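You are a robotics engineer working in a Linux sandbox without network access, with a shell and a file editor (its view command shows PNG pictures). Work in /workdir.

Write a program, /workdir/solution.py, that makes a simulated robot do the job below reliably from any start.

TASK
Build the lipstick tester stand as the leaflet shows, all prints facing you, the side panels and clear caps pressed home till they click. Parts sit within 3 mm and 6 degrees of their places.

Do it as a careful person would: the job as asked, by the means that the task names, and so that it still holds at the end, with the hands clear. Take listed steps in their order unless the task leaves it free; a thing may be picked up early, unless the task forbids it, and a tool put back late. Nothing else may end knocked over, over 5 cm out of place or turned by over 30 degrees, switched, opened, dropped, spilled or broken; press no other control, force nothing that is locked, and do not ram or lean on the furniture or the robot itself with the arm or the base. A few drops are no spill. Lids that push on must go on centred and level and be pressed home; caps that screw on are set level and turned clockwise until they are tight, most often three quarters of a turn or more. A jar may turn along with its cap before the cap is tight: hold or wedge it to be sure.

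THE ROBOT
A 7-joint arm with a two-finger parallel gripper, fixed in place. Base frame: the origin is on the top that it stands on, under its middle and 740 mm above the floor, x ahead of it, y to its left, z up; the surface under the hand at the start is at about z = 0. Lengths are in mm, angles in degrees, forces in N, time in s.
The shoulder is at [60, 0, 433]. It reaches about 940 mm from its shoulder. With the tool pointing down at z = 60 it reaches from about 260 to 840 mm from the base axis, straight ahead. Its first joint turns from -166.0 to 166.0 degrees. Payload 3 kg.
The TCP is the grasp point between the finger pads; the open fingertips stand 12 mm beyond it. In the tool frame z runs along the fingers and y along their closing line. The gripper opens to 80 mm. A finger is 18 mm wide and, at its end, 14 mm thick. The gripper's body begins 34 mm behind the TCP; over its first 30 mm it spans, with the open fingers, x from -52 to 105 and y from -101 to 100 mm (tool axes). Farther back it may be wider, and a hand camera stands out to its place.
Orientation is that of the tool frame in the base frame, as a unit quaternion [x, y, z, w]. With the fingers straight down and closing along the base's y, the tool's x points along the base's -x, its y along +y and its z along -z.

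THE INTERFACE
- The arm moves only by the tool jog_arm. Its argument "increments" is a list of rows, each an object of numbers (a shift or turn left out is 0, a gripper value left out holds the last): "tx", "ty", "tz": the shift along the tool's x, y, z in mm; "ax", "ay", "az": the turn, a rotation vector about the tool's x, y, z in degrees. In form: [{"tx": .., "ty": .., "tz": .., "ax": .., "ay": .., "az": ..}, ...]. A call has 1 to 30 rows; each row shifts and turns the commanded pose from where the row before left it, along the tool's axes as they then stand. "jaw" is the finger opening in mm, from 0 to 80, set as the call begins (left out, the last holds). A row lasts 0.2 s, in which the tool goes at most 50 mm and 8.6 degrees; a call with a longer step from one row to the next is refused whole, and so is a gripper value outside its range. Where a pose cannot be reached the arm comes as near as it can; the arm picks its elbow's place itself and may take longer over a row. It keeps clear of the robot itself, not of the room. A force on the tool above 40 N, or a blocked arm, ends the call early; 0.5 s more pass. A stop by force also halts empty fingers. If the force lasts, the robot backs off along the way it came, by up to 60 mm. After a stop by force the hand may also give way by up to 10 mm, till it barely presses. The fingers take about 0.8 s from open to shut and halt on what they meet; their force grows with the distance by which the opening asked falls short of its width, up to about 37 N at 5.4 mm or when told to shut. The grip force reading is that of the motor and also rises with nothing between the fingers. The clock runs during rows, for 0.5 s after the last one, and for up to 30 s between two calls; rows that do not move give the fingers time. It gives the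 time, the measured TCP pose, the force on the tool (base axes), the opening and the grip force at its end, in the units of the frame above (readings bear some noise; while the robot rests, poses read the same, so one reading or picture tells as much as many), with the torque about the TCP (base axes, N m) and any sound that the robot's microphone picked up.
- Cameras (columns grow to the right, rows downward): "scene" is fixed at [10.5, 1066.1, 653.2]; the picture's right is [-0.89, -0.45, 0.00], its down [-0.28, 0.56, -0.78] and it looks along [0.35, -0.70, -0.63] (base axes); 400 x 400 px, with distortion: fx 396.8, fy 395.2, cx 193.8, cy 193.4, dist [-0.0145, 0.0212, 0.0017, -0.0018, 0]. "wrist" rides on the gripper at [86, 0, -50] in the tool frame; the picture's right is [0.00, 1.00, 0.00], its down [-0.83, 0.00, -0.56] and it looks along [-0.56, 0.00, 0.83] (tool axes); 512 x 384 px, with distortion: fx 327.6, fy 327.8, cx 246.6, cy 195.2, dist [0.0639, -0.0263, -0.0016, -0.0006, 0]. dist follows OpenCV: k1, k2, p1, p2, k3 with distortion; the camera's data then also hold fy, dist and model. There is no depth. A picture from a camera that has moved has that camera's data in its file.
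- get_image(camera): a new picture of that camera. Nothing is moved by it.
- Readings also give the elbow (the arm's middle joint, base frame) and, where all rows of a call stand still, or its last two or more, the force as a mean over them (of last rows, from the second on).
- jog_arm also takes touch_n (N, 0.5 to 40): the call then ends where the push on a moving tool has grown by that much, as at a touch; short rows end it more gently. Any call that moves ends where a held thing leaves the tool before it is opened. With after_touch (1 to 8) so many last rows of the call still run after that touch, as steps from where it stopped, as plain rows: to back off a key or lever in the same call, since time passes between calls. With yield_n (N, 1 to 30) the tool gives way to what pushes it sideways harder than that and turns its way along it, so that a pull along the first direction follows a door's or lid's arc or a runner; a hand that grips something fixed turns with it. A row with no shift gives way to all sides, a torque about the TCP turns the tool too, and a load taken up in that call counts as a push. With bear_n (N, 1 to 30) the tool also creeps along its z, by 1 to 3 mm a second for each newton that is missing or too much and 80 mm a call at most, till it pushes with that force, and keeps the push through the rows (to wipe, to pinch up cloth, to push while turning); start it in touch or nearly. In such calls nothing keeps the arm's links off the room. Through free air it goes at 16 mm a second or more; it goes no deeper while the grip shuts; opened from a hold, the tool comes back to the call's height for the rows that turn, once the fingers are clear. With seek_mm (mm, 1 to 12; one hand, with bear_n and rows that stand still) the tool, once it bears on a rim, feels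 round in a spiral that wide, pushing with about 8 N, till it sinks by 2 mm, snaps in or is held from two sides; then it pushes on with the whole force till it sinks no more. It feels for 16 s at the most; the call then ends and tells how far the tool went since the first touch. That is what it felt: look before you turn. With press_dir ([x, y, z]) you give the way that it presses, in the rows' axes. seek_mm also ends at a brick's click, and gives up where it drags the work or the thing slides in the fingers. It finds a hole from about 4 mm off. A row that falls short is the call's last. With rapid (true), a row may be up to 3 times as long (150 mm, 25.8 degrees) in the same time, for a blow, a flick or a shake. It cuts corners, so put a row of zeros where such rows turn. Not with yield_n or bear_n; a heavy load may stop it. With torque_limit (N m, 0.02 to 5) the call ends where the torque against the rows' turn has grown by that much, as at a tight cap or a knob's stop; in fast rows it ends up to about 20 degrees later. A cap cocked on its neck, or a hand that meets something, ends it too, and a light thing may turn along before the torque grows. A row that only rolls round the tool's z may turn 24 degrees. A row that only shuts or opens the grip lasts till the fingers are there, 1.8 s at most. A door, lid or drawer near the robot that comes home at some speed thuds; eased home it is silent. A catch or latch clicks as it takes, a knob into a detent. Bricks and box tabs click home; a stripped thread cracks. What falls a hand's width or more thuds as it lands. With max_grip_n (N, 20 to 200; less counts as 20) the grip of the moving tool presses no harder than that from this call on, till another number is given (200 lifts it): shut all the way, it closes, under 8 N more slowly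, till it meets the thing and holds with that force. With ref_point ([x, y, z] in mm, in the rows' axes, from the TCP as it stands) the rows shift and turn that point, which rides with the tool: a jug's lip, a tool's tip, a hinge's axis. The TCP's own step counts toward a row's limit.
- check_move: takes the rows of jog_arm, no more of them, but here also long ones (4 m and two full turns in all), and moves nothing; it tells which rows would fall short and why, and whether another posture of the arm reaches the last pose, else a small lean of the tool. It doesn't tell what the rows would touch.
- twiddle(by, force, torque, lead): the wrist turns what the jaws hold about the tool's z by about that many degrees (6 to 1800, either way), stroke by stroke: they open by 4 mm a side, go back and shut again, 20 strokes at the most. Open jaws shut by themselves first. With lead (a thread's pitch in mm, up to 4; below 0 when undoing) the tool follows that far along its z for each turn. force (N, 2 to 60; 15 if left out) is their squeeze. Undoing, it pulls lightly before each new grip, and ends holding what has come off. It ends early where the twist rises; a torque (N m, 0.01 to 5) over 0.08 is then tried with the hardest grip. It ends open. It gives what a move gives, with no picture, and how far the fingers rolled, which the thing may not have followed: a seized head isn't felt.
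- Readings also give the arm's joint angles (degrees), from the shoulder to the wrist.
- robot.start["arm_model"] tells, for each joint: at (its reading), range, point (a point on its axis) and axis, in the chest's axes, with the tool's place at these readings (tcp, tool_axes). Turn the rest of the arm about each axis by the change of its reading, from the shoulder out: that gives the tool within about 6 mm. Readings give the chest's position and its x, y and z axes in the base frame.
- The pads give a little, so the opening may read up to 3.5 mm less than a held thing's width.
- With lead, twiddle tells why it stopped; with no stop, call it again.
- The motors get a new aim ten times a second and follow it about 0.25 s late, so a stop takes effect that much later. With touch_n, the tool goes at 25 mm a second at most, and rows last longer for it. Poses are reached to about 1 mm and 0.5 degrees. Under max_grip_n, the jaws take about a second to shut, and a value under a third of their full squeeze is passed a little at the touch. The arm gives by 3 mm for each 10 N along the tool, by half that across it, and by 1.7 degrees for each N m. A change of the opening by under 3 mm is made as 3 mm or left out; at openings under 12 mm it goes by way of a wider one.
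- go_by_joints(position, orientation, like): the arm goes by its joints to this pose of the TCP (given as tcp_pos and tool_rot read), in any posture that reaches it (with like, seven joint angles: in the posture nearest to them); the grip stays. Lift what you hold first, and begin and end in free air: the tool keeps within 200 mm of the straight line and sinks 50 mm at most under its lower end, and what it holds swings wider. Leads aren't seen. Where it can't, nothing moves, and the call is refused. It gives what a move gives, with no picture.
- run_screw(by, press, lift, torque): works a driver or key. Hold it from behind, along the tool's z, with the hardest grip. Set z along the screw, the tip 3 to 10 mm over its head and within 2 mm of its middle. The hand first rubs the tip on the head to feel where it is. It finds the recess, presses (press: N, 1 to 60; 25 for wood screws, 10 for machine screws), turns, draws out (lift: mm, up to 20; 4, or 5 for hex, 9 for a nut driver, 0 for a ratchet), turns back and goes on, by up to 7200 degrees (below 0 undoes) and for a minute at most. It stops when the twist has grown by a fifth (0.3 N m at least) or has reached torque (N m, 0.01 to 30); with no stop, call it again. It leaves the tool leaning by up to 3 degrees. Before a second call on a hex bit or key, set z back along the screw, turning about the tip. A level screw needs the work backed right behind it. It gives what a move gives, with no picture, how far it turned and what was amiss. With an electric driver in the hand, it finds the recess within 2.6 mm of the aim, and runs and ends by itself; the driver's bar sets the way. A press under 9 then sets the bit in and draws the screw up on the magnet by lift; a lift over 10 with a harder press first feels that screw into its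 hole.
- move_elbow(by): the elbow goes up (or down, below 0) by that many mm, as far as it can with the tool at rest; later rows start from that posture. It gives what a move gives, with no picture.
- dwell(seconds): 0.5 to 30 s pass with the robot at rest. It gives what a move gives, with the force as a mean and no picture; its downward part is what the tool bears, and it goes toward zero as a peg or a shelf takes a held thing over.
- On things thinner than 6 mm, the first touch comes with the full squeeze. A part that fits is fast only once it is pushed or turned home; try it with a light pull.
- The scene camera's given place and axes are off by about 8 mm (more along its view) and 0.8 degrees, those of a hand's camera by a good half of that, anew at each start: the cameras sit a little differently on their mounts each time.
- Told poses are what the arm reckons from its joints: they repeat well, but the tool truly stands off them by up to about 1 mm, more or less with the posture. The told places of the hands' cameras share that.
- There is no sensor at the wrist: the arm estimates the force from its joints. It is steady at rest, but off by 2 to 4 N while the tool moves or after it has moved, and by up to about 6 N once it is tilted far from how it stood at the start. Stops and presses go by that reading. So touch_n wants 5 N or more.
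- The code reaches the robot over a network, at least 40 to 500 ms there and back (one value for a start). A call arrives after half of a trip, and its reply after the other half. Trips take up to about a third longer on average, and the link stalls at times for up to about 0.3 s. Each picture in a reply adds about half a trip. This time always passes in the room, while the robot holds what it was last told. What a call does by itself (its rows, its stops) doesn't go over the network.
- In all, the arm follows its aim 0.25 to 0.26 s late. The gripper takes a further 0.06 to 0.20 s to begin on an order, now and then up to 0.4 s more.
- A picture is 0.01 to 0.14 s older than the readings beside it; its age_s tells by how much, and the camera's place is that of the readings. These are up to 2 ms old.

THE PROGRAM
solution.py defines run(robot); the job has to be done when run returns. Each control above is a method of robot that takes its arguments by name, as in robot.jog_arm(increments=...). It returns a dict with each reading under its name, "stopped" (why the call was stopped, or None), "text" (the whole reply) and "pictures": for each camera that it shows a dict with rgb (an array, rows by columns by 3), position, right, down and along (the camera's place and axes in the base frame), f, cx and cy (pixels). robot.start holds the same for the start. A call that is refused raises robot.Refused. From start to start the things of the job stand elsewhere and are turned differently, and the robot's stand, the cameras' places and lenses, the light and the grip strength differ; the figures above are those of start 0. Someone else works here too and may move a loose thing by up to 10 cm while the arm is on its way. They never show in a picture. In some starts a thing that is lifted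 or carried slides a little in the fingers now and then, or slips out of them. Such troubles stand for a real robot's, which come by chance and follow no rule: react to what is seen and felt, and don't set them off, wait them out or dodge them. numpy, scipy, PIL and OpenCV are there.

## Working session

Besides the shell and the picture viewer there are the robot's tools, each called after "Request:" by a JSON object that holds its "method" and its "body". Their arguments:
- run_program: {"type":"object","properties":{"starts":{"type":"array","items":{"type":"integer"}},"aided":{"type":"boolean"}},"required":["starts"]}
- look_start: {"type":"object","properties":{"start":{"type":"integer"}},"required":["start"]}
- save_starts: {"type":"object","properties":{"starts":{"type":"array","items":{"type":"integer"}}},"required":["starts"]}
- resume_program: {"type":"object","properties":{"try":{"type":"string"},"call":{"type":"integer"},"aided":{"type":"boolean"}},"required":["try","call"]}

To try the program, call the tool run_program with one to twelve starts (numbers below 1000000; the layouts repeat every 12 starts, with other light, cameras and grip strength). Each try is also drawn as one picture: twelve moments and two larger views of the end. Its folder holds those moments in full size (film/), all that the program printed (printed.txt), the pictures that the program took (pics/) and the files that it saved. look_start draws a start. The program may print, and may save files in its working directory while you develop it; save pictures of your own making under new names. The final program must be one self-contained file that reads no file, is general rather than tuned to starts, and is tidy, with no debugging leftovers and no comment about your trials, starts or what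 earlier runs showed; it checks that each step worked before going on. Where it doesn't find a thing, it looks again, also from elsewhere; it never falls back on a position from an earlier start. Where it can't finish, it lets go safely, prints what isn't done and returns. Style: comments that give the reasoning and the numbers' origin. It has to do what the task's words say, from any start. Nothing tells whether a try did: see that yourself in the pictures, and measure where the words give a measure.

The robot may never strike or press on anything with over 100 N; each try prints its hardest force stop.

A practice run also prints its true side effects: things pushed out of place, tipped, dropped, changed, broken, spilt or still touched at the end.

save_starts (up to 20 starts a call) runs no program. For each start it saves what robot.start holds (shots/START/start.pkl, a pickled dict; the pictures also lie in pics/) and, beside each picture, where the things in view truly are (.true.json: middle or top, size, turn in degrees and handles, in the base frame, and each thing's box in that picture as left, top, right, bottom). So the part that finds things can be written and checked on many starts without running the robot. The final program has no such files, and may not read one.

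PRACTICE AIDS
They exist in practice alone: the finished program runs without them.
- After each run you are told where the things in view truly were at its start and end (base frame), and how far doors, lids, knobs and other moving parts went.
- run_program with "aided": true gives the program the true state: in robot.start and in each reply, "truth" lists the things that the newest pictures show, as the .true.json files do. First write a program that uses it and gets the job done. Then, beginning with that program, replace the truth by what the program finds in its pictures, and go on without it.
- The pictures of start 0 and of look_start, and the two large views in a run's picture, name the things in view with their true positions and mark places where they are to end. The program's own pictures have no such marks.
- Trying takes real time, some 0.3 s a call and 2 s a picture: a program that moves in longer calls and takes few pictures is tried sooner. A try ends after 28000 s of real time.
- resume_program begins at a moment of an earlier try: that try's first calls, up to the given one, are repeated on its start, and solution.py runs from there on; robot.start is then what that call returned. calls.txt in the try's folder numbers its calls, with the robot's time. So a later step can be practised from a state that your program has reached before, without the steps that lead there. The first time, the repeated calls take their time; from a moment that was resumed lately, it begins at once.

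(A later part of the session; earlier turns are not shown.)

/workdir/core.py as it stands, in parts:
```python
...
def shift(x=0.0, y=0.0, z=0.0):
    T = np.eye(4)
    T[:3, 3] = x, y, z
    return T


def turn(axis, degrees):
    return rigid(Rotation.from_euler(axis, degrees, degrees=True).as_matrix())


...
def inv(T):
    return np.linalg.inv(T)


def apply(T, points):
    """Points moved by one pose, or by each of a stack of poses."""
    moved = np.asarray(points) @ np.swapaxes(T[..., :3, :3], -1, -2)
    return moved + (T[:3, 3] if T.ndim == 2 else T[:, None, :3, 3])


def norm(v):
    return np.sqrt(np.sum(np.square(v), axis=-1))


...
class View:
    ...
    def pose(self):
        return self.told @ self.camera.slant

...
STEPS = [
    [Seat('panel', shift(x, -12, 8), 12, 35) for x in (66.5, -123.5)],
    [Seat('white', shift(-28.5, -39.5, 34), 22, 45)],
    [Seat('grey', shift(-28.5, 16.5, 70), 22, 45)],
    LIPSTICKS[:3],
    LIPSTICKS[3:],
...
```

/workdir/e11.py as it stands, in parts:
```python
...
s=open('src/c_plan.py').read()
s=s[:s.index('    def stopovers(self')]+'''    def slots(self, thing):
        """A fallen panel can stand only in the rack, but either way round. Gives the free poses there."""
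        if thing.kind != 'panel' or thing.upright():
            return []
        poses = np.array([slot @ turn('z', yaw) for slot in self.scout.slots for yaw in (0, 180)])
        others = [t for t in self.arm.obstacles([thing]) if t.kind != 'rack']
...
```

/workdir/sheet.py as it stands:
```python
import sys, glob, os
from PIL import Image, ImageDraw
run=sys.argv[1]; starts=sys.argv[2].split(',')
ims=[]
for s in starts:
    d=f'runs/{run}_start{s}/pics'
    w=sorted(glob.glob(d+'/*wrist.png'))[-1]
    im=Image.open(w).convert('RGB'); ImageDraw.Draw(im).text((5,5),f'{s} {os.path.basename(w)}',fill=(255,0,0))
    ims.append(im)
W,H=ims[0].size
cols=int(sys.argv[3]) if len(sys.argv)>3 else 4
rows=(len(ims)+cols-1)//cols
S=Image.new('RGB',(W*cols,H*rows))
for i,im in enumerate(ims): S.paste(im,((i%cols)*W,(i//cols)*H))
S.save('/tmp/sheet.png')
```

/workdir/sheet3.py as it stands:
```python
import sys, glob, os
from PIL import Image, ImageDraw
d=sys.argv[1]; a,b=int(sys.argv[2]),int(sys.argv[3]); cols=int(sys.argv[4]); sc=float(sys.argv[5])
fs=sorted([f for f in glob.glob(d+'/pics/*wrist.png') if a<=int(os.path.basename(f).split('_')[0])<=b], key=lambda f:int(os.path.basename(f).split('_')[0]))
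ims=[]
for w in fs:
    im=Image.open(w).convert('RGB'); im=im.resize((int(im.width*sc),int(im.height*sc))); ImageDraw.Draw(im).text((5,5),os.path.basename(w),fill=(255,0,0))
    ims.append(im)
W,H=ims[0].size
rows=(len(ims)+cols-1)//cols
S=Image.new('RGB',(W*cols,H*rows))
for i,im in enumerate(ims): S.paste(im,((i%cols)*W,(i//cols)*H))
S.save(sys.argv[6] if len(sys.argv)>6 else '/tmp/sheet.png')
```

View /tmp/sheet.png

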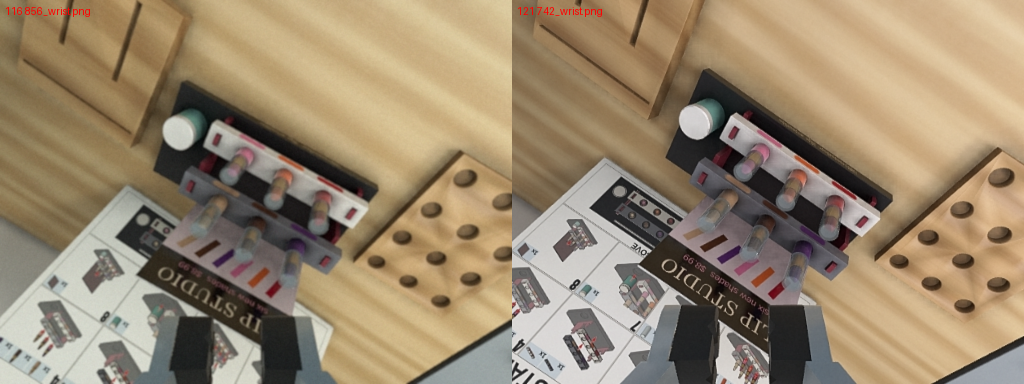

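Request:
{"method": "run_program", "body": {"starts": [124,125,126,127,128,129,130,131,132,133]}}

```text
start 124: the program ran to its end; ended at 1303 s after 687 calls; force stops 0; side effects: none; picture: runs/069_start124/film.png
truly, at the start (base frame, mm): lipstick stand plinth middle [578.0, 39.0, 10.0], turned -134.0 degrees; white tier bar middle [427.0, 191.0, 9.0], turned 50.0 degrees; ruby tester lipstick middle [776.0, 395.0, 38.0], turned 45.0 degrees; coral tester lipstick middle [904.0, 128.0, 38.0], turned -152.0 degrees; peony tester lipstick middle [835.0, 325.0, 38.0], turned -70.0 degrees; grey tier bar middle [319.0, 219.0, 9.0], turned 50.0 degrees; violet tester lipstick middle [387.0, 38.0, 38.0], turned 37.0 degrees; cocoa tester lipstick middle [525.0, 436.0, 38.0], turned -82.0 degrees; sand tester lipstick middle [436.0, 325.0, 38.0], turned 1.0 degrees; header card middle [437.0, -203.0, 104.0], turned -137.0 degrees; applicator pot middle [256.0, 36.0, 27.0], turned -1.0 degrees; stepped side panel middle [394.0, -97.0, 58.0], turned -137.0 degrees; stepped side panel middle [335.0, -152.0, 58.0], turned -137.0 degrees; clear lipstick cap middle [581.0, 463.0, 11.0], turned -26.0 degrees; clear lipstick cap middle [653.0, 448.0, 11.0], turned -137.0 degrees; clear lipstick cap middle [530.0, 201.0, 11.0], turned -143.0 degrees
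truly, at the end (base frame, mm): lipstick stand plinth middle [577.0, 39.0, 10.0], turned -134.0 degrees; white tier bar middle [568.0, 87.0, 43.0], turned -134.0 degrees; ruby tester lipstick middle [607.0, 127.0, 76.0], turned -58.0 degrees; coral tester lipstick middle [569.0, 87.0, 76.0], turned 151.0 degrees; peony tester lipstick middle [530.0, 48.0, 76.0], turned -116.0 degrees; grey tier bar middle [609.0, 48.0, 79.0], turned -134.0 degrees; violet tester lipstick middle [647.0, 87.0, 112.0], turned 28.0 degrees; cocoa tester lipstick middle [609.0, 48.0, 112.0], turned -169.0 degrees; sand tester lipstick middle [571.0, 9.0, 112.0], turned -69.0 degrees; header card middle [640.0, 16.0, 106.0], turned -134.0 degrees; applicator pot middle [480.0, -23.0, 37.0], turned -95.0 degrees; stepped side panel middle [654.0, 136.0, 50.0], turned -134.0 degrees; stepped side panel middle [522.0, -1.0, 50.0], turned -134.0 degrees; clear lipstick cap middle [607.0, 127.0, 96.0], turned 61.0 degrees; clear lipstick cap middle [569.0, 87.0, 96.0], turned 137.0 degrees; clear lipstick cap middle [647.0, 87.0, 132.0], turned -13.0 degrees
The stand is built.

start 125: the program ran to its end; ended at 1267 s after 800 calls; force stops 0; side effects: none; picture: runs/069_start125/film.png
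truly, at the start (base frame, mm): lipstick stand plinth middle [409.0, 342.0, 10.0], turned -94.0 degrees; white tier bar middle [127.0, 394.0, 9.0], turned -141.0 degrees; ruby tester lipstick middle [473.0, 538.0, 38.0], turned -27.0 degrees; coral tester lipstick middle [555.0, 627.0, 38.0], turned -56.0 degrees; peony tester lipstick middle [359.0, 718.0, 38.0], turned -172.0 degrees; grey tier bar middle [269.0, 364.0, 9.0], turned -91.0 degrees; violet tester lipstick middle [480.0, 693.0, 38.0], turned -4.0 degrees; cocoa tester lipstick middle [204.0, 510.0, 38.0], turned -68.0 degrees; sand tester lipstick middle [511.0, 634.0, 38.0], turned 22.0 degrees; header card middle [432.0, 70.0, 104.0], turned -83.0 degrees; applicator pot middle [172.0, 248.0, 27.0], turned 54.0 degrees; stepped side panel middle [321.0, 97.0, 58.0], turned -83.0 degrees; stepped side panel middle [331.0, 17.0, 58.0], turned -83.0 degrees; clear lipstick cap middle [424.0, 577.0, 11.0], turned 95.0 degrees; clear lipstick cap middle [215.0, 732.0, 11.0], turned 85.0 degrees; clear lipstick cap middle [269.0, 714.0, 11.0], turned 53.0 degrees
truly, at the end (base frame, mm): lipstick stand plinth middle [409.0, 342.0, 10.0], turned -94.0 degrees; white tier bar middle [371.0, 374.0, 43.0], turned -94.0 degrees; ruby tester lipstick middle [376.0, 429.0, 76.0], turned 122.0 degrees; coral tester lipstick middle [372.0, 374.0, 76.0], turned -37.0 degrees; peony tester lipstick middle [367.0, 320.0, 76.0], turned 168.0 degrees; grey tier bar middle [427.0, 370.0, 79.0], turned -94.0 degrees; violet tester lipstick middle [432.0, 425.0, 112.0], turned 161.0 degrees; cocoa tester lipstick middle [428.0, 370.0, 112.0], turned -38.0 degrees; sand tester lipstick middle [424.0, 315.0, 112.0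], turned -124.0 degrees; header card middle [472.0, 366.0, 106.0], turned -94.0 degrees; applicator pot middle [374.0, 233.0, 37.0], turned -52.0 degrees; stepped side panel middle [406.0, 466.0, 50.0], turned -94.0 degrees; stepped side panel middle [392.0, 277.0, 50.0], turned -94.0 degrees; clear lipstick cap middle [376.0, 429.0, 96.0], turned 69.0 degrees; clear lipstick cap middle [424.0, 315.0, 132.0], turned -33.0 degrees; clear lipstick cap middle [372.0, 374.0, 96.0], turned 146.0 degrees
Looking again: the cap is not where it should be.
Looking again: the cap is not where it should be.
Looking again: the cap is not where it should be.
Trying again: the cap is not to be seen.
The stand is built.

start 126: the program ran to its end; ended at 969 s after 607 calls; force stops 0; side effects: none; picture: runs/069_start126/film.png
truly, at the start (base frame, mm): lipstick stand plinth middle [500.0, 33.0, 10.0], turned -135.0 degrees; white tier bar middle [398.0, 180.0, 9.0], turned -139.0 degrees; ruby tester lipstick middle [248.0, 182.0, 38.0], turned -3.0 degrees; coral tester lipstick middle [680.0, 154.0, 38.0], turned 99.0 degrees; peony tester lipstick middle [851.0, 152.0, 38.0], turned 9.0 degrees; grey tier bar middle [421.0, 121.0, 9.0], turned 44.0 degrees; violet tester lipstick middle [803.0, 226.0, 38.0], turned 98.0 degrees; cocoa tester lipstick middle [727.0, 331.0, 38.0], turned -37.0 degrees; sand tester lipstick middle [744.0, 214.0, 38.0], turned -45.0 degrees; header card middle [325.0, -186.0, 104.0], turned -140.0 degrees; applicator pot middle [210.0, 53.0, 27.0], turned 3.0 degrees; stepped side panel middle [287.0, -78.0, 58.0], turned -140.0 degrees; stepped side panel middle [226.0, -130.0, 58.0], turned -140.0 degrees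; clear lipstick cap middle [364.0, 347.0, 11.0], turned -21.0 degrees; clear lipstick cap middle [546.0, 488.0, 11.0], turned -132.0 degrees; clear lipstick cap middle [430.0, 430.0, 11.0], turned -56.0 degrees
truly, at the end (base frame, mm): lipstick stand plinth middle [500.0, 33.0, 10.0], turned -135.0 degrees; white tier bar middle [492.0, 82.0, 43.0], turned -135.0 degrees; ruby tester lipstick middle [532.0, 121.0, 76.0], turned 65.0 degrees; coral tester lipstick middle [492.0, 82.0, 76.0], turned -145.0 degrees; peony tester lipstick middle [454.0, 43.0, 76.0], turned 3.0 degrees; grey tier bar middle [532.0, 42.0, 79.0], turned -135.0 degrees; violet tester lipstick middle [571.0, 81.0, 112.0], turned -81.0 degrees; cocoa tester lipstick middle [532.0, 42.0, 112.0], turned 68.0 degrees; sand tester lipstick middle [493.0, 3.0, 112.0], turned 29.0 degrees; header card middle [563.0, 10.0, 106.0], turned -135.0 degrees; applicator pot middle [402.0, -27.0, 37.0], turned -139.0 degrees; stepped side panel middle [578.0, 129.0, 50.0], turned -135.0 degrees; stepped side panel middle [444.0, -5.0, 50.0], turned -135.0 degrees; clear lipstick cap middle [532.0, 42.0, 132.0], turned 134.0 degrees; clear lipstick cap middle [492.0, 82.0, 96.0], turned 148.0 degrees; clear lipstick cap middle [493.0, 3.0, 132.0], turned -74.0 degrees
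The stand is built.

start 127: the program ran to its end; ended at 1253 s after 706 calls; force stops 0; side effects: none; picture: runs/069_start127/film.png
truly, at the start (base frame, mm): lipstick stand plinth middle [334.0, -370.0, 10.0], turned -180.0 degrees; white tier bar middle [363.0, -180.0, 9.0], turned 177.0 degrees; ruby tester lipstick middle [716.0, -413.0, 38.0], turned 45.0 degrees; coral tester lipstick middle [505.0, -468.0, 38.0], turned 179.0 degrees; peony tester lipstick middle [665.0, -546.0, 38.0], turned 161.0 degrees; grey tier bar middle [338.0, -258.0, 9.0], turned 179.0 degrees; violet tester lipstick middle [706.0, -140.0, 38.0], turned -160.0 degrees; cocoa tester lipstick middle [728.0, -191.0, 38.0], turned 140.0 degrees; sand tester lipstick middle [464.0, -108.0, 38.0], turned -170.0 degrees; header card middle [43.0, -389.0, 104.0], turned 180.0 degrees; applicator pot middle [181.0, -100.0, 27.0], turned 122.0 degrees; clear lipstick cap middle [262.0, -129.0, 11.0], turned -170.0 degrees; clear lipstick cap middle [725.0, -337.0, 11.0], turned 113.0 degrees; clear lipstick cap middle [614.0, -81.0, 11.0], turned 132.0 degrees; clear lipstick cap middle [424.0, -53.0, 11.0], turned -44.0 degrees; clear lipstick cap middle [596.0, -529.0, 11.0], turned 4.0 degrees
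truly, at the end (base frame, mm): lipstick stand plinth middle [334.0, -370.0, 10.0], turned -180.0 degrees; white tier bar middle [363.0, -330.0, 43.0], turned -180.0 degrees; ruby tester lipstick middle [418.0, -330.0, 76.0], turned 166.0 degrees; coral tester lipstick middle [363.0, -331.0, 76.0], turned -49.0 degrees; peony tester lipstick middle [308.0, -331.0, 76.0], turned 117.0 degrees; grey tier bar middle [362.0, -386.0, 79.0], turned -180.0 degrees; violet tester lipstick middle [417.0, -386.0, 112.0], turned 115.0 degrees; cocoa tester lipstick middle [362.0, -387.0, 112.0], turned 163.0 degrees; sand tester lipstick middle [307.0, -387.0, 112.0], turned 172.0 degrees; header card middle [363.0, -431.0, 106.0], turned -180.0 degrees; applicator pot middle [222.0, -344.0, 37.0], turned 34.0 degrees; stepped side panel middle [457.0, -357.0, 50.0], turned -180.0 degrees; stepped side panel middle [267.0, -358.0, 50.0], turned -180.0 degrees; clear lipstick cap middle [417.0, -386.0, 132.0], turned -32.0 degrees; clear lipstick cap middle [308.0, -331.0, 96.0], turned -180.0 degrees; clear lipstick cap middle [307.0, -387.0, 132.0], turned -119.0 degrees
Looking again: the white is not where it should be.
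The stand is built.

start 128: the program ran to its end; ended at 1492 s after 765 calls; force stops 0; side effects: none; picture: runs/069_start128/film.png
truly, at the start (base frame, mm): lipstick stand plinth middle [574.0, 61.0, 10.0], turned -132.0 degrees; white tier bar middle [348.0, 247.0, 9.0], turned -64.0 degrees; ruby tester lipstick middle [799.0, 150.0, 38.0], turned -147.0 degrees; coral tester lipstick middle [873.0, 215.0, 38.0], turned 163.0 degrees; peony tester lipstick middle [735.0, 74.0, 38.0], turned -136.0 degrees; grey tier bar middle [244.0, 83.0, 9.0], turned 34.0 degrees; violet tester lipstick middle [437.0, 108.0, 38.0], turned -81.0 degrees; cocoa tester lipstick middle [498.0, 392.0, 38.0], turned 115.0 degrees; sand tester lipstick middle [520.0, 222.0, 38.0], turned 37.0 degrees; header card middle [406.0, -155.0, 104.0], turned -139.0 degrees; applicator pot middle [496.0, -224.0, 27.0], turned -2.0 degrees; stepped side panel middle [366.0, -48.0, 58.0], turned -139.0 degrees; stepped side panel middle [306.0, -101.0, 58.0], turned -139.0 degrees; clear lipstick cap middle [499.0, 160.0, 11.0], turned -117.0 degrees; clear lipstick cap middle [730.0, 271.0, 27.0], turned -135.0 degrees; clear lipstick cap middle [553.0, 296.0, 11.0], turned 154.0 degrees
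truly, at the end (base frame, mm): lipstick stand plinth middle [574.0, 61.0, 10.0], turned -132.0 degrees; white tier bar middle [564.0, 110.0, 43.0], turned -132.0 degrees; ruby tester lipstick middle [601.0, 151.0, 76.0], turned 5.0 degrees; coral tester lipstick middle [564.0, 110.0, 76.0], turned 121.0 degrees; peony tester lipstick middle [527.0, 70.0, 76.0], turned 56.0 degrees; grey tier bar middle [606.0, 72.0, 79.0], turned -132.0 degrees; violet tester lipstick middle [643.0, 112.0, 112.0], turned -90.0 degrees; cocoa tester lipstick middle [606.0, 72.0, 112.0], turned 77.0 degrees; sand tester lipstick middle [570.0, 31.0, 112.0], turned 16.0 degrees; header card middle [639.0, 41.0, 106.0], turned -132.0 degrees; applicator pot middle [479.0, -3.0, 37.0], turned -121.0 degrees; stepped side panel middle [649.0, 161.0, 50.0], turned -132.0 degrees; stepped side panel middle [521.0, 20.0, 50.0], turned -132.0 degrees; clear lipstick cap middle [643.0, 112.0, 132.0], turned 32.0 degrees; clear lipstick cap middle [601.0, 151.0, 96.0], turned 76.0 degrees; clear lipstick cap middle [570.0, 31.0, 132.0], turned -64.0 degrees
Trying again: the card does not sit well.
Trying again: the card does not sit well.
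The stand is built.

start 129: the program ran to its end; ended at 1100 s after 633 calls; force stops 0; side effects: none; picture: runs/069_start129/film.png
truly, at the start (base frame, mm): lipstick stand plinth middle [447.0, -331.0, 10.0], turned 180.0 degrees; white tier bar middle [418.0, -118.0, 9.0], turned 178.0 degrees; ruby tester lipstick middle [693.0, -38.0, 38.0], turned 80.0 degrees; coral tester lipstick middle [622.0, -156.0, 38.0], turned -180.0 degrees; peony tester lipstick middle [467.0, -28.0, 38.0], turned -63.0 degrees; grey tier bar middle [396.0, -199.0, 9.0], turned 173.0 degrees; violet tester lipstick middle [551.0, -179.0, 38.0], turned -73.0 degrees; cocoa tester lipstick middle [603.0, -204.0, 38.0], turned -25.0 degrees; sand tester lipstick middle [689.0, -405.0, 38.0], turned -99.0 degrees; header card middle [138.0, -390.0, 104.0], turned 179.0 degrees; applicator pot middle [261.0, -25.0, 27.0], turned -179.0 degrees; stepped side panel middle [180.0, -284.0, 58.0], turned 179.0 degrees; stepped side panel middle [100.0, -282.0, 58.0], turned 179.0 degrees; clear lipstick cap middle [815.0, -264.0, 11.0], turned -125.0 degrees; clear lipstick cap middle [567.0, -444.0, 11.0], turned 7.0 degrees; clear lipstick cap middle [629.0, -391.0, 11.0], turned -32.0 degrees
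truly, at the end (base frame, mm): lipstick stand plinth middle [447.0, -331.0, 10.0], turned 180.0 degrees; white tier bar middle [476.0, -291.0, 43.0], turned 180.0 degrees; ruby tester lipstick middle [531.0, -291.0, 76.0], turned -9.0 degrees; coral tester lipstick middle [476.0, -291.0, 76.0], turned -56.0 degrees; peony tester lipstick middle [421.0, -291.0, 76.0], turned -104.0 degrees; grey tier bar middle [476.0, -347.0, 79.0], turned 180.0 degrees; violet tester lipstick middle [531.0, -348.0, 112.0], turned -89.0 degrees; cocoa tester lipstick middle [476.0, -348.0, 112.0], turned 8.0 degrees; sand tester lipstick middle [421.0, -348.0, 112.0], turned 84.0 degrees; header card middle [475.0, -393.0, 106.0], turned 180.0 degrees; applicator pot middle [336.0, -304.0, 37.0], turned 9.0 degrees; stepped side panel middle [570.0, -319.0, 50.0], turned 180.0 degrees; stepped side panel middle [380.0, -319.0, 50.0], turned 180.0 degrees; clear lipstick cap middle [421.0, -291.0, 96.0], turned 27.0 degrees; clear lipstick cap middle [476.0, -348.0, 132.0], turned -119.0 degrees; clear lipstick cap middle [421.0, -348.0, 132.0], turned -92.0 degrees
The stand is built.

start 130: the program ran to its end; ended at 1109 s after 642 calls; force stops 0; side effects: none; picture: runs/069_start130/film.png
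truly, at the start (base frame, mm): lipstick stand plinth middle [501.0, -29.0, 10.0], turned -137.0 degrees; white tier bar middle [233.0, 122.0, 9.0], turned -128.0 degrees; ruby tester lipstick middle [734.0, 120.0, 38.0], turned 172.0 degrees; coral tester lipstick middle [476.0, 179.0, 38.0], turned 65.0 degrees; peony tester lipstick middle [635.0, -49.0, 38.0], turned -54.0 degrees; grey tier bar middle [419.0, 49.0, 9.0], turned -133.0 degrees; violet tester lipstick middle [511.0, 211.0, 38.0], turned 90.0 degrees; cocoa tester lipstick middle [562.0, 351.0, 38.0], turned 93.0 degrees; sand tester lipstick middle [824.0, 88.0, 38.0], turned 85.0 degrees; header card middle [354.0, -259.0, 104.0], turned -126.0 degrees; applicator pot middle [254.0, -8.0, 27.0], turned -150.0 degrees; stepped side panel middle [291.0, -164.0, 58.0], turned -126.0 degrees; stepped side panel middle [244.0, -229.0, 58.0], turned -126.0 degrees; clear lipstick cap middle [688.0, 64.0, 11.0], turned -144.0 degrees; clear lipstick cap middle [644.0, 418.0, 11.0], turned -169.0 degrees; clear lipstick cap middle [372.0, 252.0, 11.0], turned 46.0 degrees
truly, at the end (base frame, mm): lipstick stand plinth middle [501.0, -29.0, 10.0], turned -137.0 degrees; white tier bar middle [495.0, 21.0, 43.0], turned -137.0 degrees; ruby tester lipstick middle [535.0, 58.0, 76.0], turned -33.0 degrees; coral tester lipstick middle [495.0, 21.0, 76.0], turned -173.0 degrees; peony tester lipstick middle [455.0, -17.0, 76.0], turned -178.0 degrees; grey tier bar middle [533.0, -21.0, 79.0], turned -137.0 degrees; violet tester lipstick middle [574.0, 17.0, 112.0], turned 56.0 degrees; cocoa tester lipstick middle [534.0, -21.0, 112.0], turned 108.0 degrees; sand tester lipstick middle [494.0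, -58.0, 112.0], turned -55.0 degrees; header card middle [564.0, -54.0, 106.0], turned -137.0 degrees; applicator pot middle [402.0, -85.0, 37.0], turned 35.0 degrees; stepped side panel middle [444.0, -65.0, 50.0], turned -137.0 degrees; stepped side panel middle [583.0, 65.0, 50.0], turned -137.0 degrees; clear lipstick cap middle [494.0, -58.0, 132.0], turned -45.0 degrees; clear lipstick cap middle [495.0, 21.0, 96.0], turned 151.0 degrees; clear lipstick cap middle [574.0, 17.0, 132.0], turned 1.0 degrees
The stand is built.

start 131: the program ran to its end; ended at 1503 s after 914 calls; force stops 0; side effects: none; picture: runs/069_start131/film.png
truly, at the start (base frame, mm): lipstick stand plinth middle [371.0, 341.0, 10.0], turned -88.0 degrees; white tier bar middle [230.0, 286.0, 9.0], turned -98.0 degrees; ruby tester lipstick middle [54.0, 499.0, 38.0], turned -105.0 degrees; coral tester lipstick middle [480.0, 723.0, 38.0], turned -116.0 degrees; peony tester lipstick middle [514.0, 681.0, 38.0], turned -8.0 degrees; grey tier bar middle [89.0, 289.0, 9.0], turned -93.0 degrees; violet tester lipstick middle [445.0, 530.0, 38.0], turned 55.0 degrees; cocoa tester lipstick middle [179.0, 706.0, 38.0], turned -72.0 degrees; sand tester lipstick middle [378.0, 516.0, 38.0], turned 67.0 degrees; header card middle [461.0, 80.0, 104.0], turned -92.0 degrees; applicator pot middle [181.0, 463.0, 27.0], turned -13.0 degrees; stepped side panel middle [355.0, 123.0, 58.0], turned -92.0 degrees; stepped side panel middle [353.0, 43.0, 58.0], turned -92.0 degrees; clear lipstick cap middle [313.0, 695.0, 10.0], turned 91.0 degrees; clear lipstick cap middle [250.0, 438.0, 11.0], turned -160.0 degrees; clear lipstick cap middle [237.0, 714.0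, 11.0], turned -54.0 degrees
truly, at the end (base frame, mm): lipstick stand plinth middle [371.0, 341.0, 10.0], turned -88.0 degrees; white tier bar middle [330.0, 369.0, 43.0], turned -88.0 degrees; ruby tester lipstick middle [328.0, 424.0, 76.0], turned 12.0 degrees; coral tester lipstick middle [330.0, 369.0, 76.0], turned -129.0 degrees; peony tester lipstick middle [332.0, 314.0, 76.0], turned -2.0 degrees; grey tier bar middle [386.0, 371.0, 79.0], turned -88.0 degrees; violet tester lipstick middle [384.0, 426.0, 112.0], turned 48.0 degrees; cocoa tester lipstick middle [386.0, 371.0, 112.0], turned -64.0 degrees; sand tester lipstick middle [388.0, 316.0, 112.0], turned 47.0 degrees; header card middle [432.0, 372.0, 106.0], turned -88.0 degrees; applicator pot middle [349.0, 229.0, 37.0], turned 106.0 degrees; stepped side panel middle [354.0, 464.0, 50.0], turned -88.0 degrees; stepped side panel middle [361.0, 274.0, 50.0], turned -88.0 degrees; clear lipstick cap middle [330.0, 369.0, 96.0], turned 166.0 degrees; clear lipstick cap middle [384.0, 426.0, 132.0], turned 31.0 degrees; clear lipstick cap middle [388.0, 316.0, 132.0], turned -2.0 degrees
Looking again: the cap is not where it should be.
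Looking again: the cap is not where it should be.
Looking again: the cap is not where it should be.
Looking again: the cap is not where it should be.
Looking again: the cap is not where it should be.
The stand is built.

start 132: the program ran to its end; ended at 1095 s after 676 calls; force stops 0; side effects: none; picture: runs/069_start132/film.png
truly, at the start (base frame, mm): lipstick stand plinth middle [381.0, 347.0, 10.0], turned -90.0 degrees; white tier bar middle [198.0, 327.0, 9.0], turned -88.0 degrees; ruby tester lipstick middle [164.0, 555.0, 38.0], turned 131.0 degrees; coral tester lipstick middle [135.0, 652.0, 38.0], turned 151.0 degrees; peony tester lipstick middle [482.0, 523.0, 38.0], turned -24.0 degrees; grey tier bar middle [255.0, 350.0, 9.0], turned -90.0 degrees; violet tester lipstick middle [76.0, 707.0, 38.0], turned 88.0 degrees; cocoa tester lipstick middle [434.0, 534.0, 38.0], turned 35.0 degrees; sand tester lipstick middle [280.0, 711.0, 38.0], turned -133.0 degrees; header card middle [383.0, 53.0, 104.0], turned -91.0 degrees; applicator pot middle [141.0, 489.0, 27.0], turned 25.0 degrees; stepped side panel middle [277.0, 96.0, 58.0], turned -91.0 degrees; stepped side panel middle [275.0, 16.0, 58.0], turned -91.0 degrees; clear lipstick cap middle [130.0, 401.0, 11.0], turned 172.0 degrees; clear lipstick cap middle [482.0, 402.0, 11.0], turned -71.0 degrees; clear lipstick cap middle [534.0, 572.0, 11.0], turned -161.0 degrees
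truly, at the end (base frame, mm): lipstick stand plinth middle [381.0, 347.0, 10.0], turned -90.0 degrees; white tier bar middle [342.0, 376.0, 43.0], turned -90.0 degrees; ruby tester lipstick middle [342.0, 431.0, 76.0], turned 93.0 degrees; coral tester lipstick middle [342.0, 376.0, 76.0], turned 141.0 degrees; peony tester lipstick middle [342.0, 321.0, 76.0], turned -175.0 degrees; grey tier bar middle [398.0, 376.0, 79.0], turned -90.0 degrees; violet tester lipstick middle [398.0, 431.0, 112.0], turned 160.0 degrees; cocoa tester lipstick middle [398.0, 376.0, 112.0], turned 59.0 degrees; sand tester lipstick middle [398.0, 321.0, 112.0], turned -39.0 degrees; header card middle [443.0, 376.0, 106.0], turned -90.0 degrees; applicator pot middle [355.0, 235.0, 37.0], turned -116.0 degrees; stepped side panel middle [369.0, 470.0, 50.0], turned -90.0 degrees; stepped side panel middle [369.0, 280.0, 50.0], turned -90.0 degrees; clear lipstick cap middle [398.0, 431.0, 132.0], turned 27.0 degrees; clear lipstick cap middle [342.0, 431.0, 96.0], turned 105.0 degrees; clear lipstick cap middle [342.0, 376.0, 96.0], turned -149.0 degrees
The stand is built.

start 133: the program ran to its end; ended at 1210 s after 766 calls; force stops 0; side effects: none; picture: runs/069_start133/film.png
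truly, at the start (base frame, mm): lipstick stand plinth middle [585.0, 46.0, 10.0], turned -135.0 degrees; white tier bar middle [383.0, 232.0, 9.0], turned -18.0 degrees; ruby tester lipstick middle [594.0, 228.0, 38.0], turned 79.0 degrees; coral tester lipstick middle [700.0, -1.0, 38.0], turned -9.0 degrees; peony tester lipstick middle [836.0, 217.0, 38.0], turned -93.0 degrees; grey tier bar middle [480.0, 121.0, 9.0], turned -135.0 degrees; violet tester lipstick middle [457.0, 391.0, 38.0], turned -144.0 degrees; cocoa tester lipstick middle [492.0, 296.0, 38.0], turned -35.0 degrees; sand tester lipstick middle [885.0, 266.0, 38.0], turned -69.0 degrees; header card middle [394.0, -154.0, 104.0], turned -136.0 degrees; applicator pot middle [316.0, 126.0, 27.0], turned 99.0 degrees; stepped side panel middle [350.0, -49.0, 58.0], turned -136.0 degrees; stepped side panel middle [292.0, -104.0, 58.0], turned -136.0 degrees; clear lipstick cap middle [548.0, 260.0, 11.0], turned 43.0 degrees; clear lipstick cap middle [505.0, 451.0, 11.0], turned -152.0 degrees; clear lipstick cap middle [579.0, 435.0, 11.0], turned -147.0 degrees
truly, at the end (base frame, mm): lipstick stand plinth middle [585.0, 46.0, 10.0], turned -135.0 degrees; white tier bar middle [578.0, 95.0, 43.0], turned -135.0 degrees; ruby tester lipstick middle [617.0, 133.0, 76.0], turned 38.0 degrees; coral tester lipstick middle [578.0, 95.0, 76.0], turned 29.0 degrees; peony tester lipstick middle [539.0, 56.0, 76.0], turned -100.0 degrees; grey tier bar middle [618.0, 55.0, 79.0], turned -135.0 degrees; violet tester lipstick middle [657.0, 94.0, 112.0], turned 139.0 degrees; cocoa tester lipstick middle [618.0, 55.0, 112.0], turned -95.0 degrees; sand tester lipstick middle [579.0, 16.0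, 112.0], turned 41.0 degrees; header card middle [648.0, 23.0, 106.0], turned -135.0 degrees; applicator pot middle [487.0, -13.0, 37.0], turned -10.0 degrees; stepped side panel middle [664.0, 142.0, 50.0], turned -135.0 degrees; stepped side panel middle [530.0, 8.0, 50.0], turned -135.0 degrees; clear lipstick cap middle [618.0, 55.0, 132.0], turned -76.0 degrees; clear lipstick cap middle [579.0, 16.0, 132.0], turned -61.0 degrees; clear lipstick cap middle [578.0, 95.0, 96.0], turned 134.0 degrees
Trying again: a move was refused (it found no way there; nothing moved).
Looking again: the white is not where it should be.
Trying again: no grasp of the cap has room.
Looking again: the cap is not where it should be.
The stand is built.
```

```bash
cd /workdir && python3 sheet.py 069 124,125,126,127,128,129 3 && cp /tmp/sheet.png /tmp/sheetA.png && python3 sheet.py 069 130,131,132,133 2 && cp /tmp/sheet.png /tmp/sheetB.png && cmp core.py solution.py && cmp solution.py runs/069_start124/solution.py && grep -n "open(\|pickle\|truth\|import " solution.py
```

```text
11:import heapq
12:from collections import namedtuple
13:from contextlib import suppress
15:import cv2
16:import numpy as np
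17:from scipy.ndimage import gaussian_filter1d
18:from scipy.optimize import linear_sum_assignment
19:from scipy.spatial.transform import Rotation
```

View /tmp/sheetA.png

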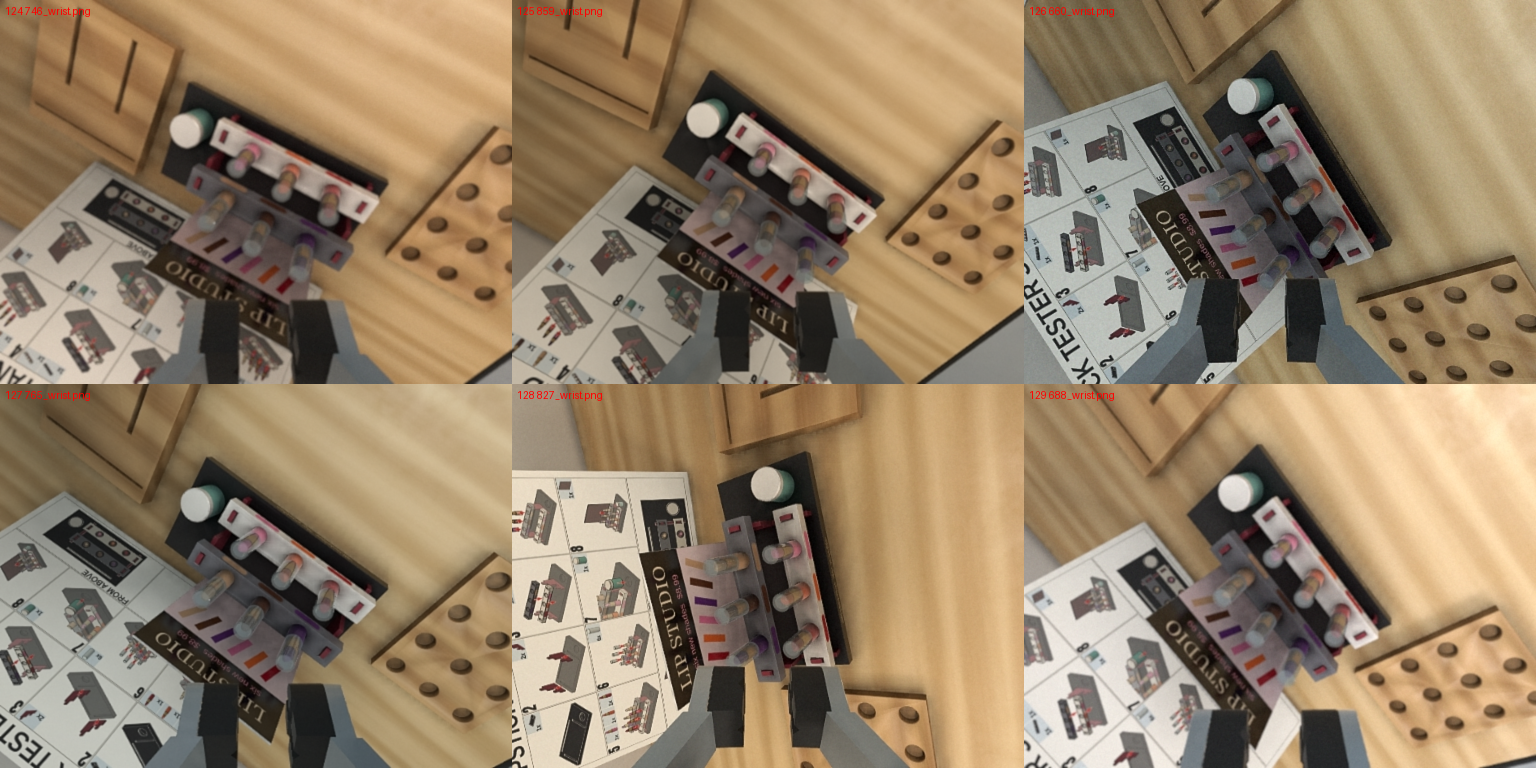

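View /tmp/sheetB.png

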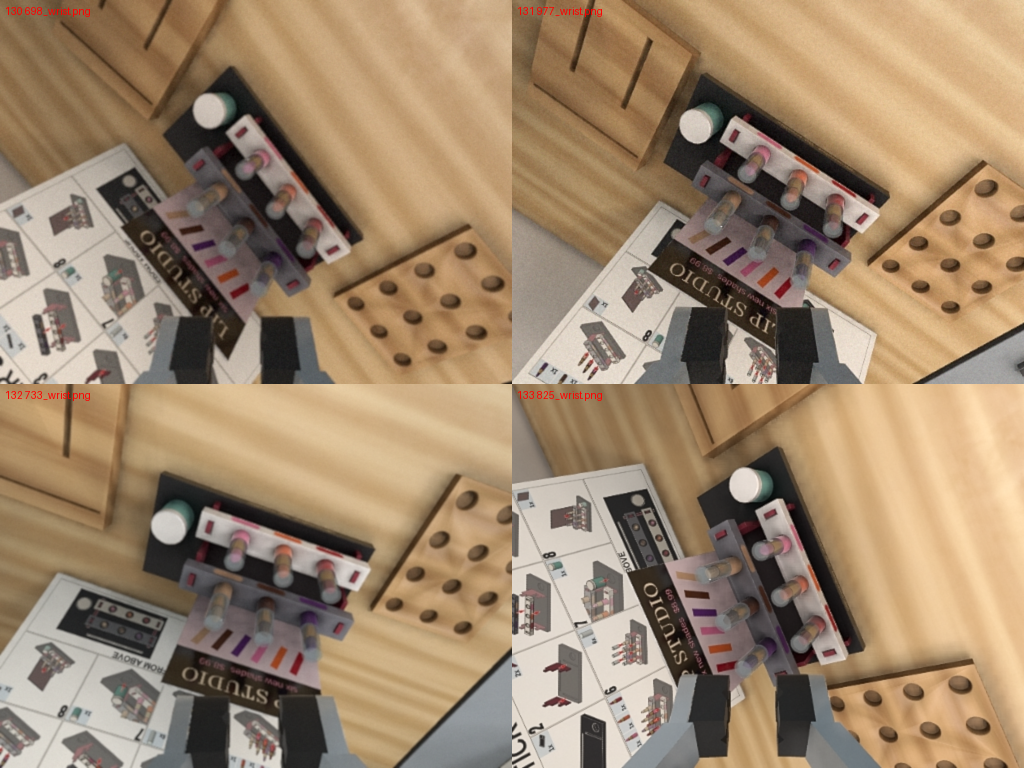

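```bash
cd /workdir && cat > t84.py <<'E'
from core import *
# plinth, yaw, white, ruby, coral, peony, grey, violet, cocoa, sand, card, pot, panelR, panelL (true end places, xy)
D={124:[(577,39),-134,(568,87),(607,127),(569,87),(530,48),(609,48),(647,87),(609,48),(571,9),(640,16),(480,-23),(522,-1),(654,136)],
125:[(409,342),-94,(371,374),(376,429),(372,374),(367,320),(427,370),(432,425),(428,370),(424,315),(472,366),(374,233),(392,277),(406,466)],
126:[(500,33),-135,(492,82),(532,121),(492,82),(454,43),(532,42),(571,81),(532,42),(493,3),(563,10),(402,-27),(444,-5),(578,129)],
127:[(334,-370),-180,(363,-330),(418,-330),(363,-331),(308,-331),(362,-386),(417,-386),(362,-387),(307,-387),(363,-431),(222,-344),(267,-358),(457,-357)],
128:[(574,61),-132,(564,110),(601,151),(564,110),(527,70),(606,72),(643,112),(606,72),(570,31),(639,41),(479,-3),(521,20),(649,161)],
129:[(447,-331),180,(476,-291),(531,-291),(476,-291),(421,-291),(476,-347),(531,-348),(476,-348),(421,-348),(475,-393),(336,-304),(380,-319),(570,-319)],
130:[(501,-29),-137,(495,21),(535,58),(495,21),(455,-17),(533,-21),(574,17),(534,-21),(494,-58),(564,-54),(402,-85),(444,-65),(583,65)],
131:[(371,341),-88,(330,369),(328,424),(330,369),(332,314),(386,371),(384,426),(386,371),(388,316),(432,372),(349,229),(361,274),(354,464)],
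132:[(381,347),-90,(342,376),(342,431),(342,376),(342,321),(398,376),(398,431),(398,376),(398,321),(443,376),(355,235),(369,280),(369,470)],
133:[(585,46),-135,(578,95),(617,133),(578,95),(539,56),(618,55),(657,94),(618,55),(579,16),(648,23),(487,-13),(530,8),(664,142)]}
S=[STEPS[1][0],*STEPS[4],STEPS[2][0],*STEPS[3],STEPS[7][0],STEPS[6][0],*STEPS[0]]
for n,(p,y,*ts) in D.items():
    T=inv(shift(*p)@turn('z',y)); e=[norm(apply(T,[*t,0])[:2]-s.pose[:2,3]) for t,s in zip(ts,S)]
    print(n,'worst %.1f'%max(e),S[int(np.argmax(e))].kind,'card %.1f'%e[8])
E
python3 t84.py; python3 sheet3.py runs/069_start125 420 780 8 0.38 /tmp/sheetA.png; python3 sheet3.py runs/069_start131 440 900 9 0.34 /tmp/sheetB.png
```

```text
124 worst 1.8 card card 1.8
125 worst 2.1 ruby card 1.2
126 worst 2.4 ruby card 0.8
127 worst 1.6 ruby card 1.1
128 worst 2.5 ruby card 1.7
129 worst 2.1 card card 2.1
130 worst 2.3 violet card 1.4
131 worst 2.1 card card 2.1
132 worst 2.1 card card 2.1
133 worst 2.4 violet card 0.8
```

View /tmp/sheetA.png

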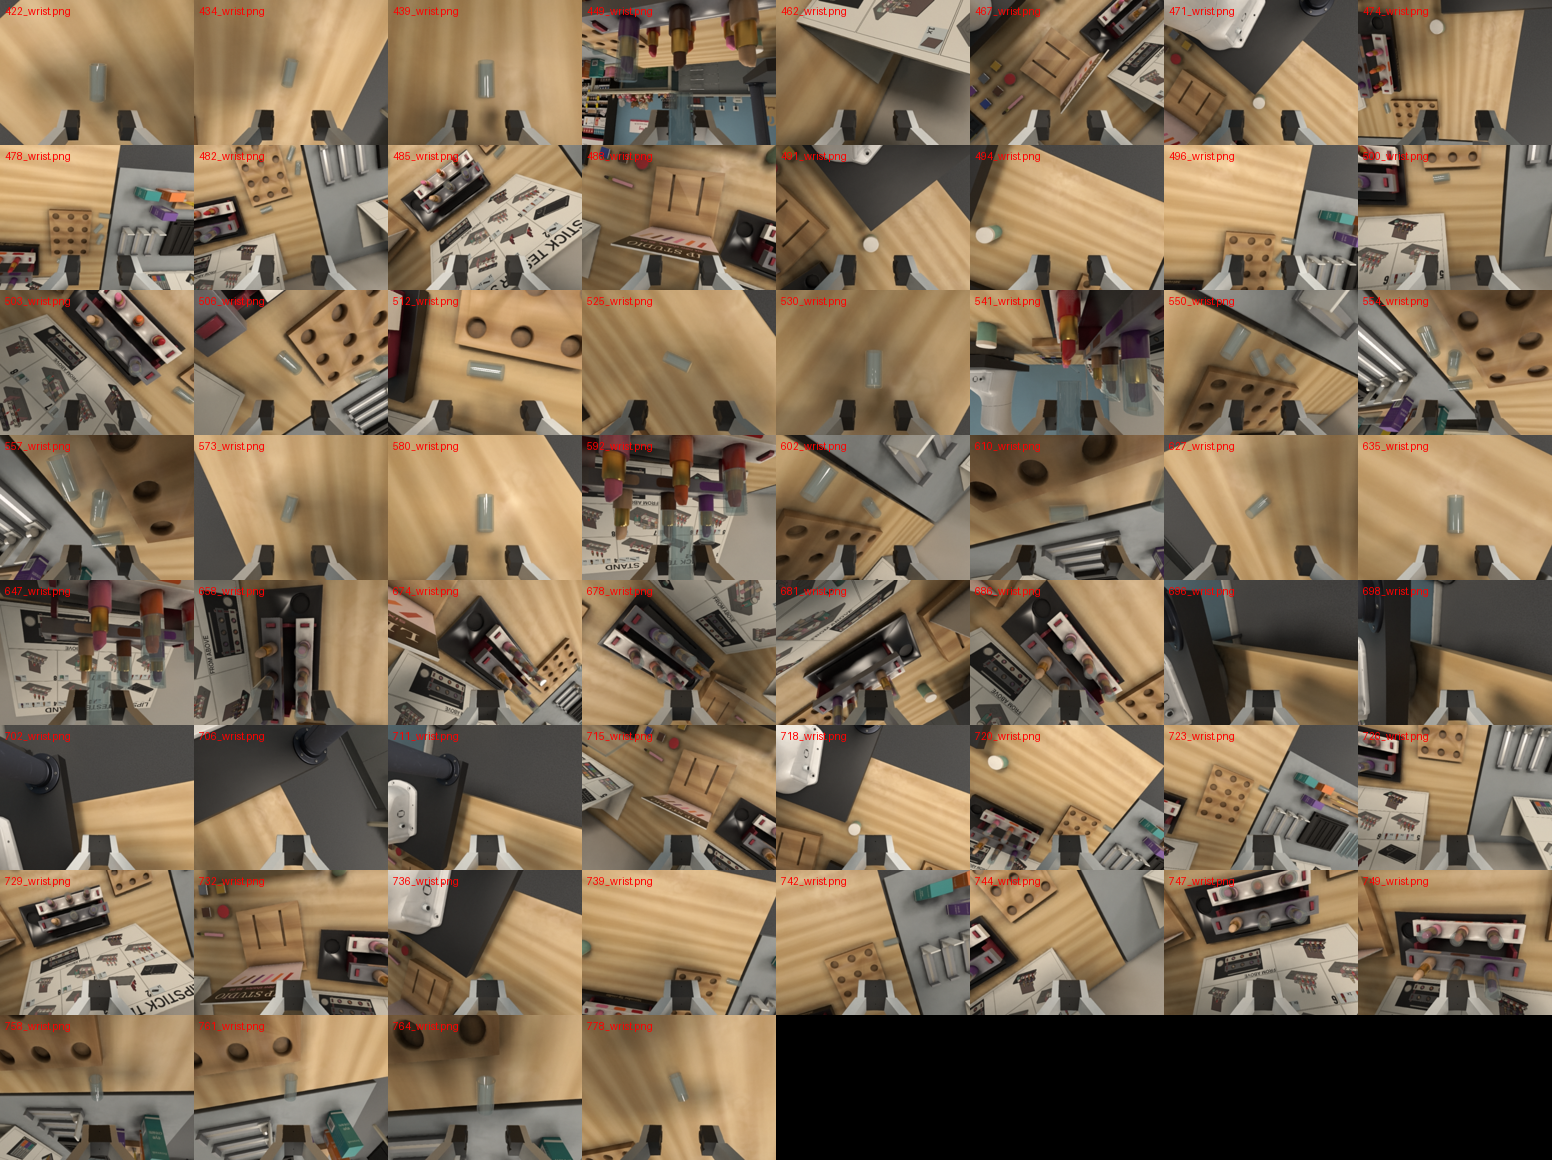

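View /tmp/sheetB.png

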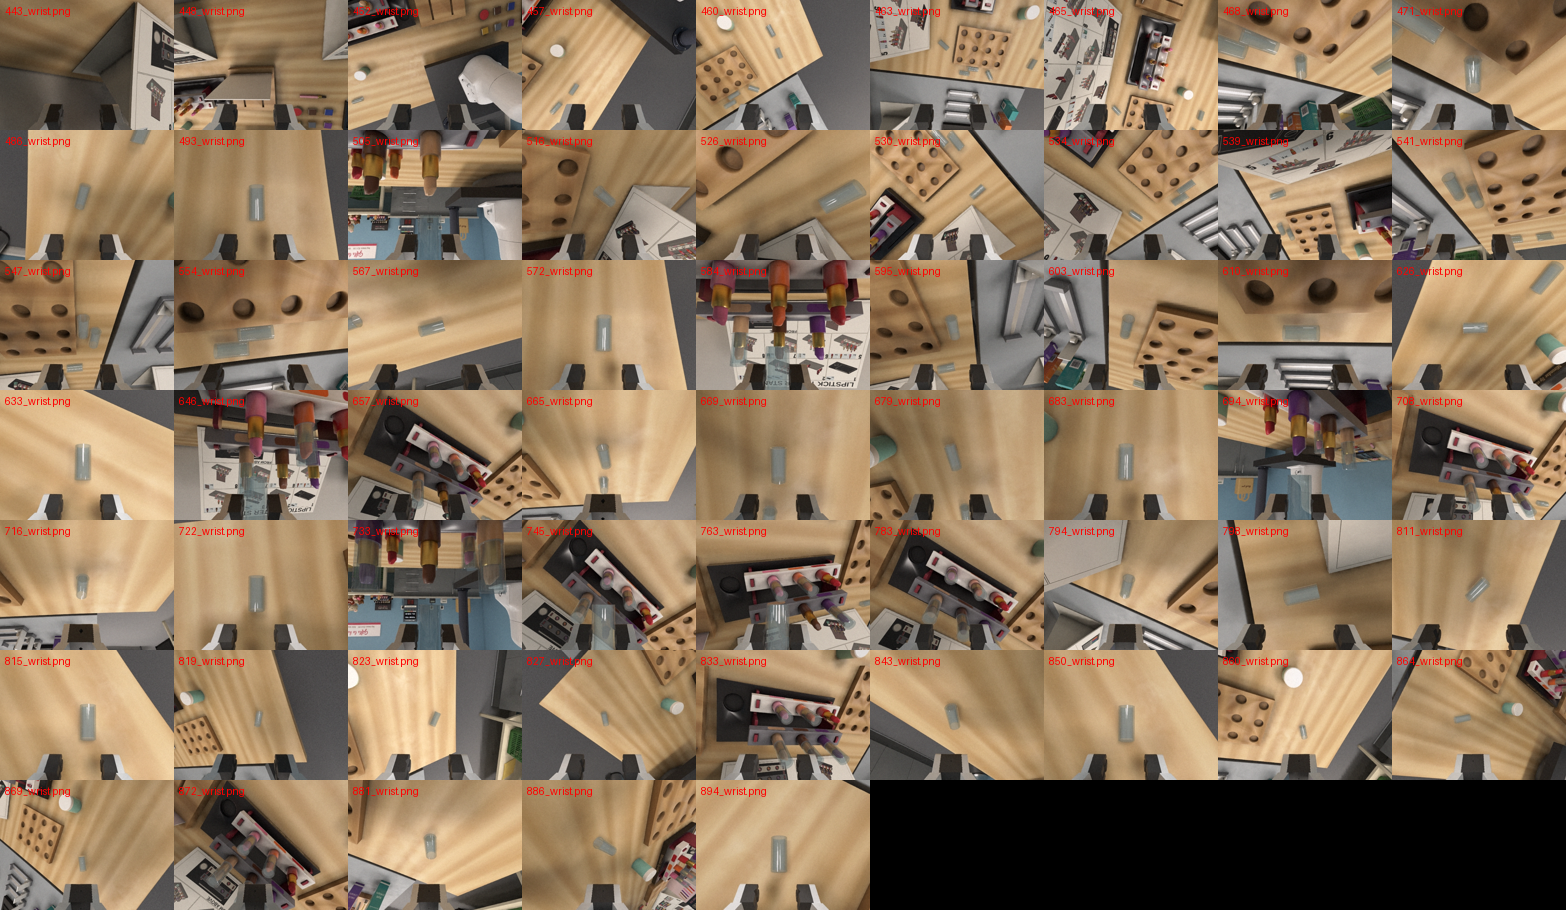

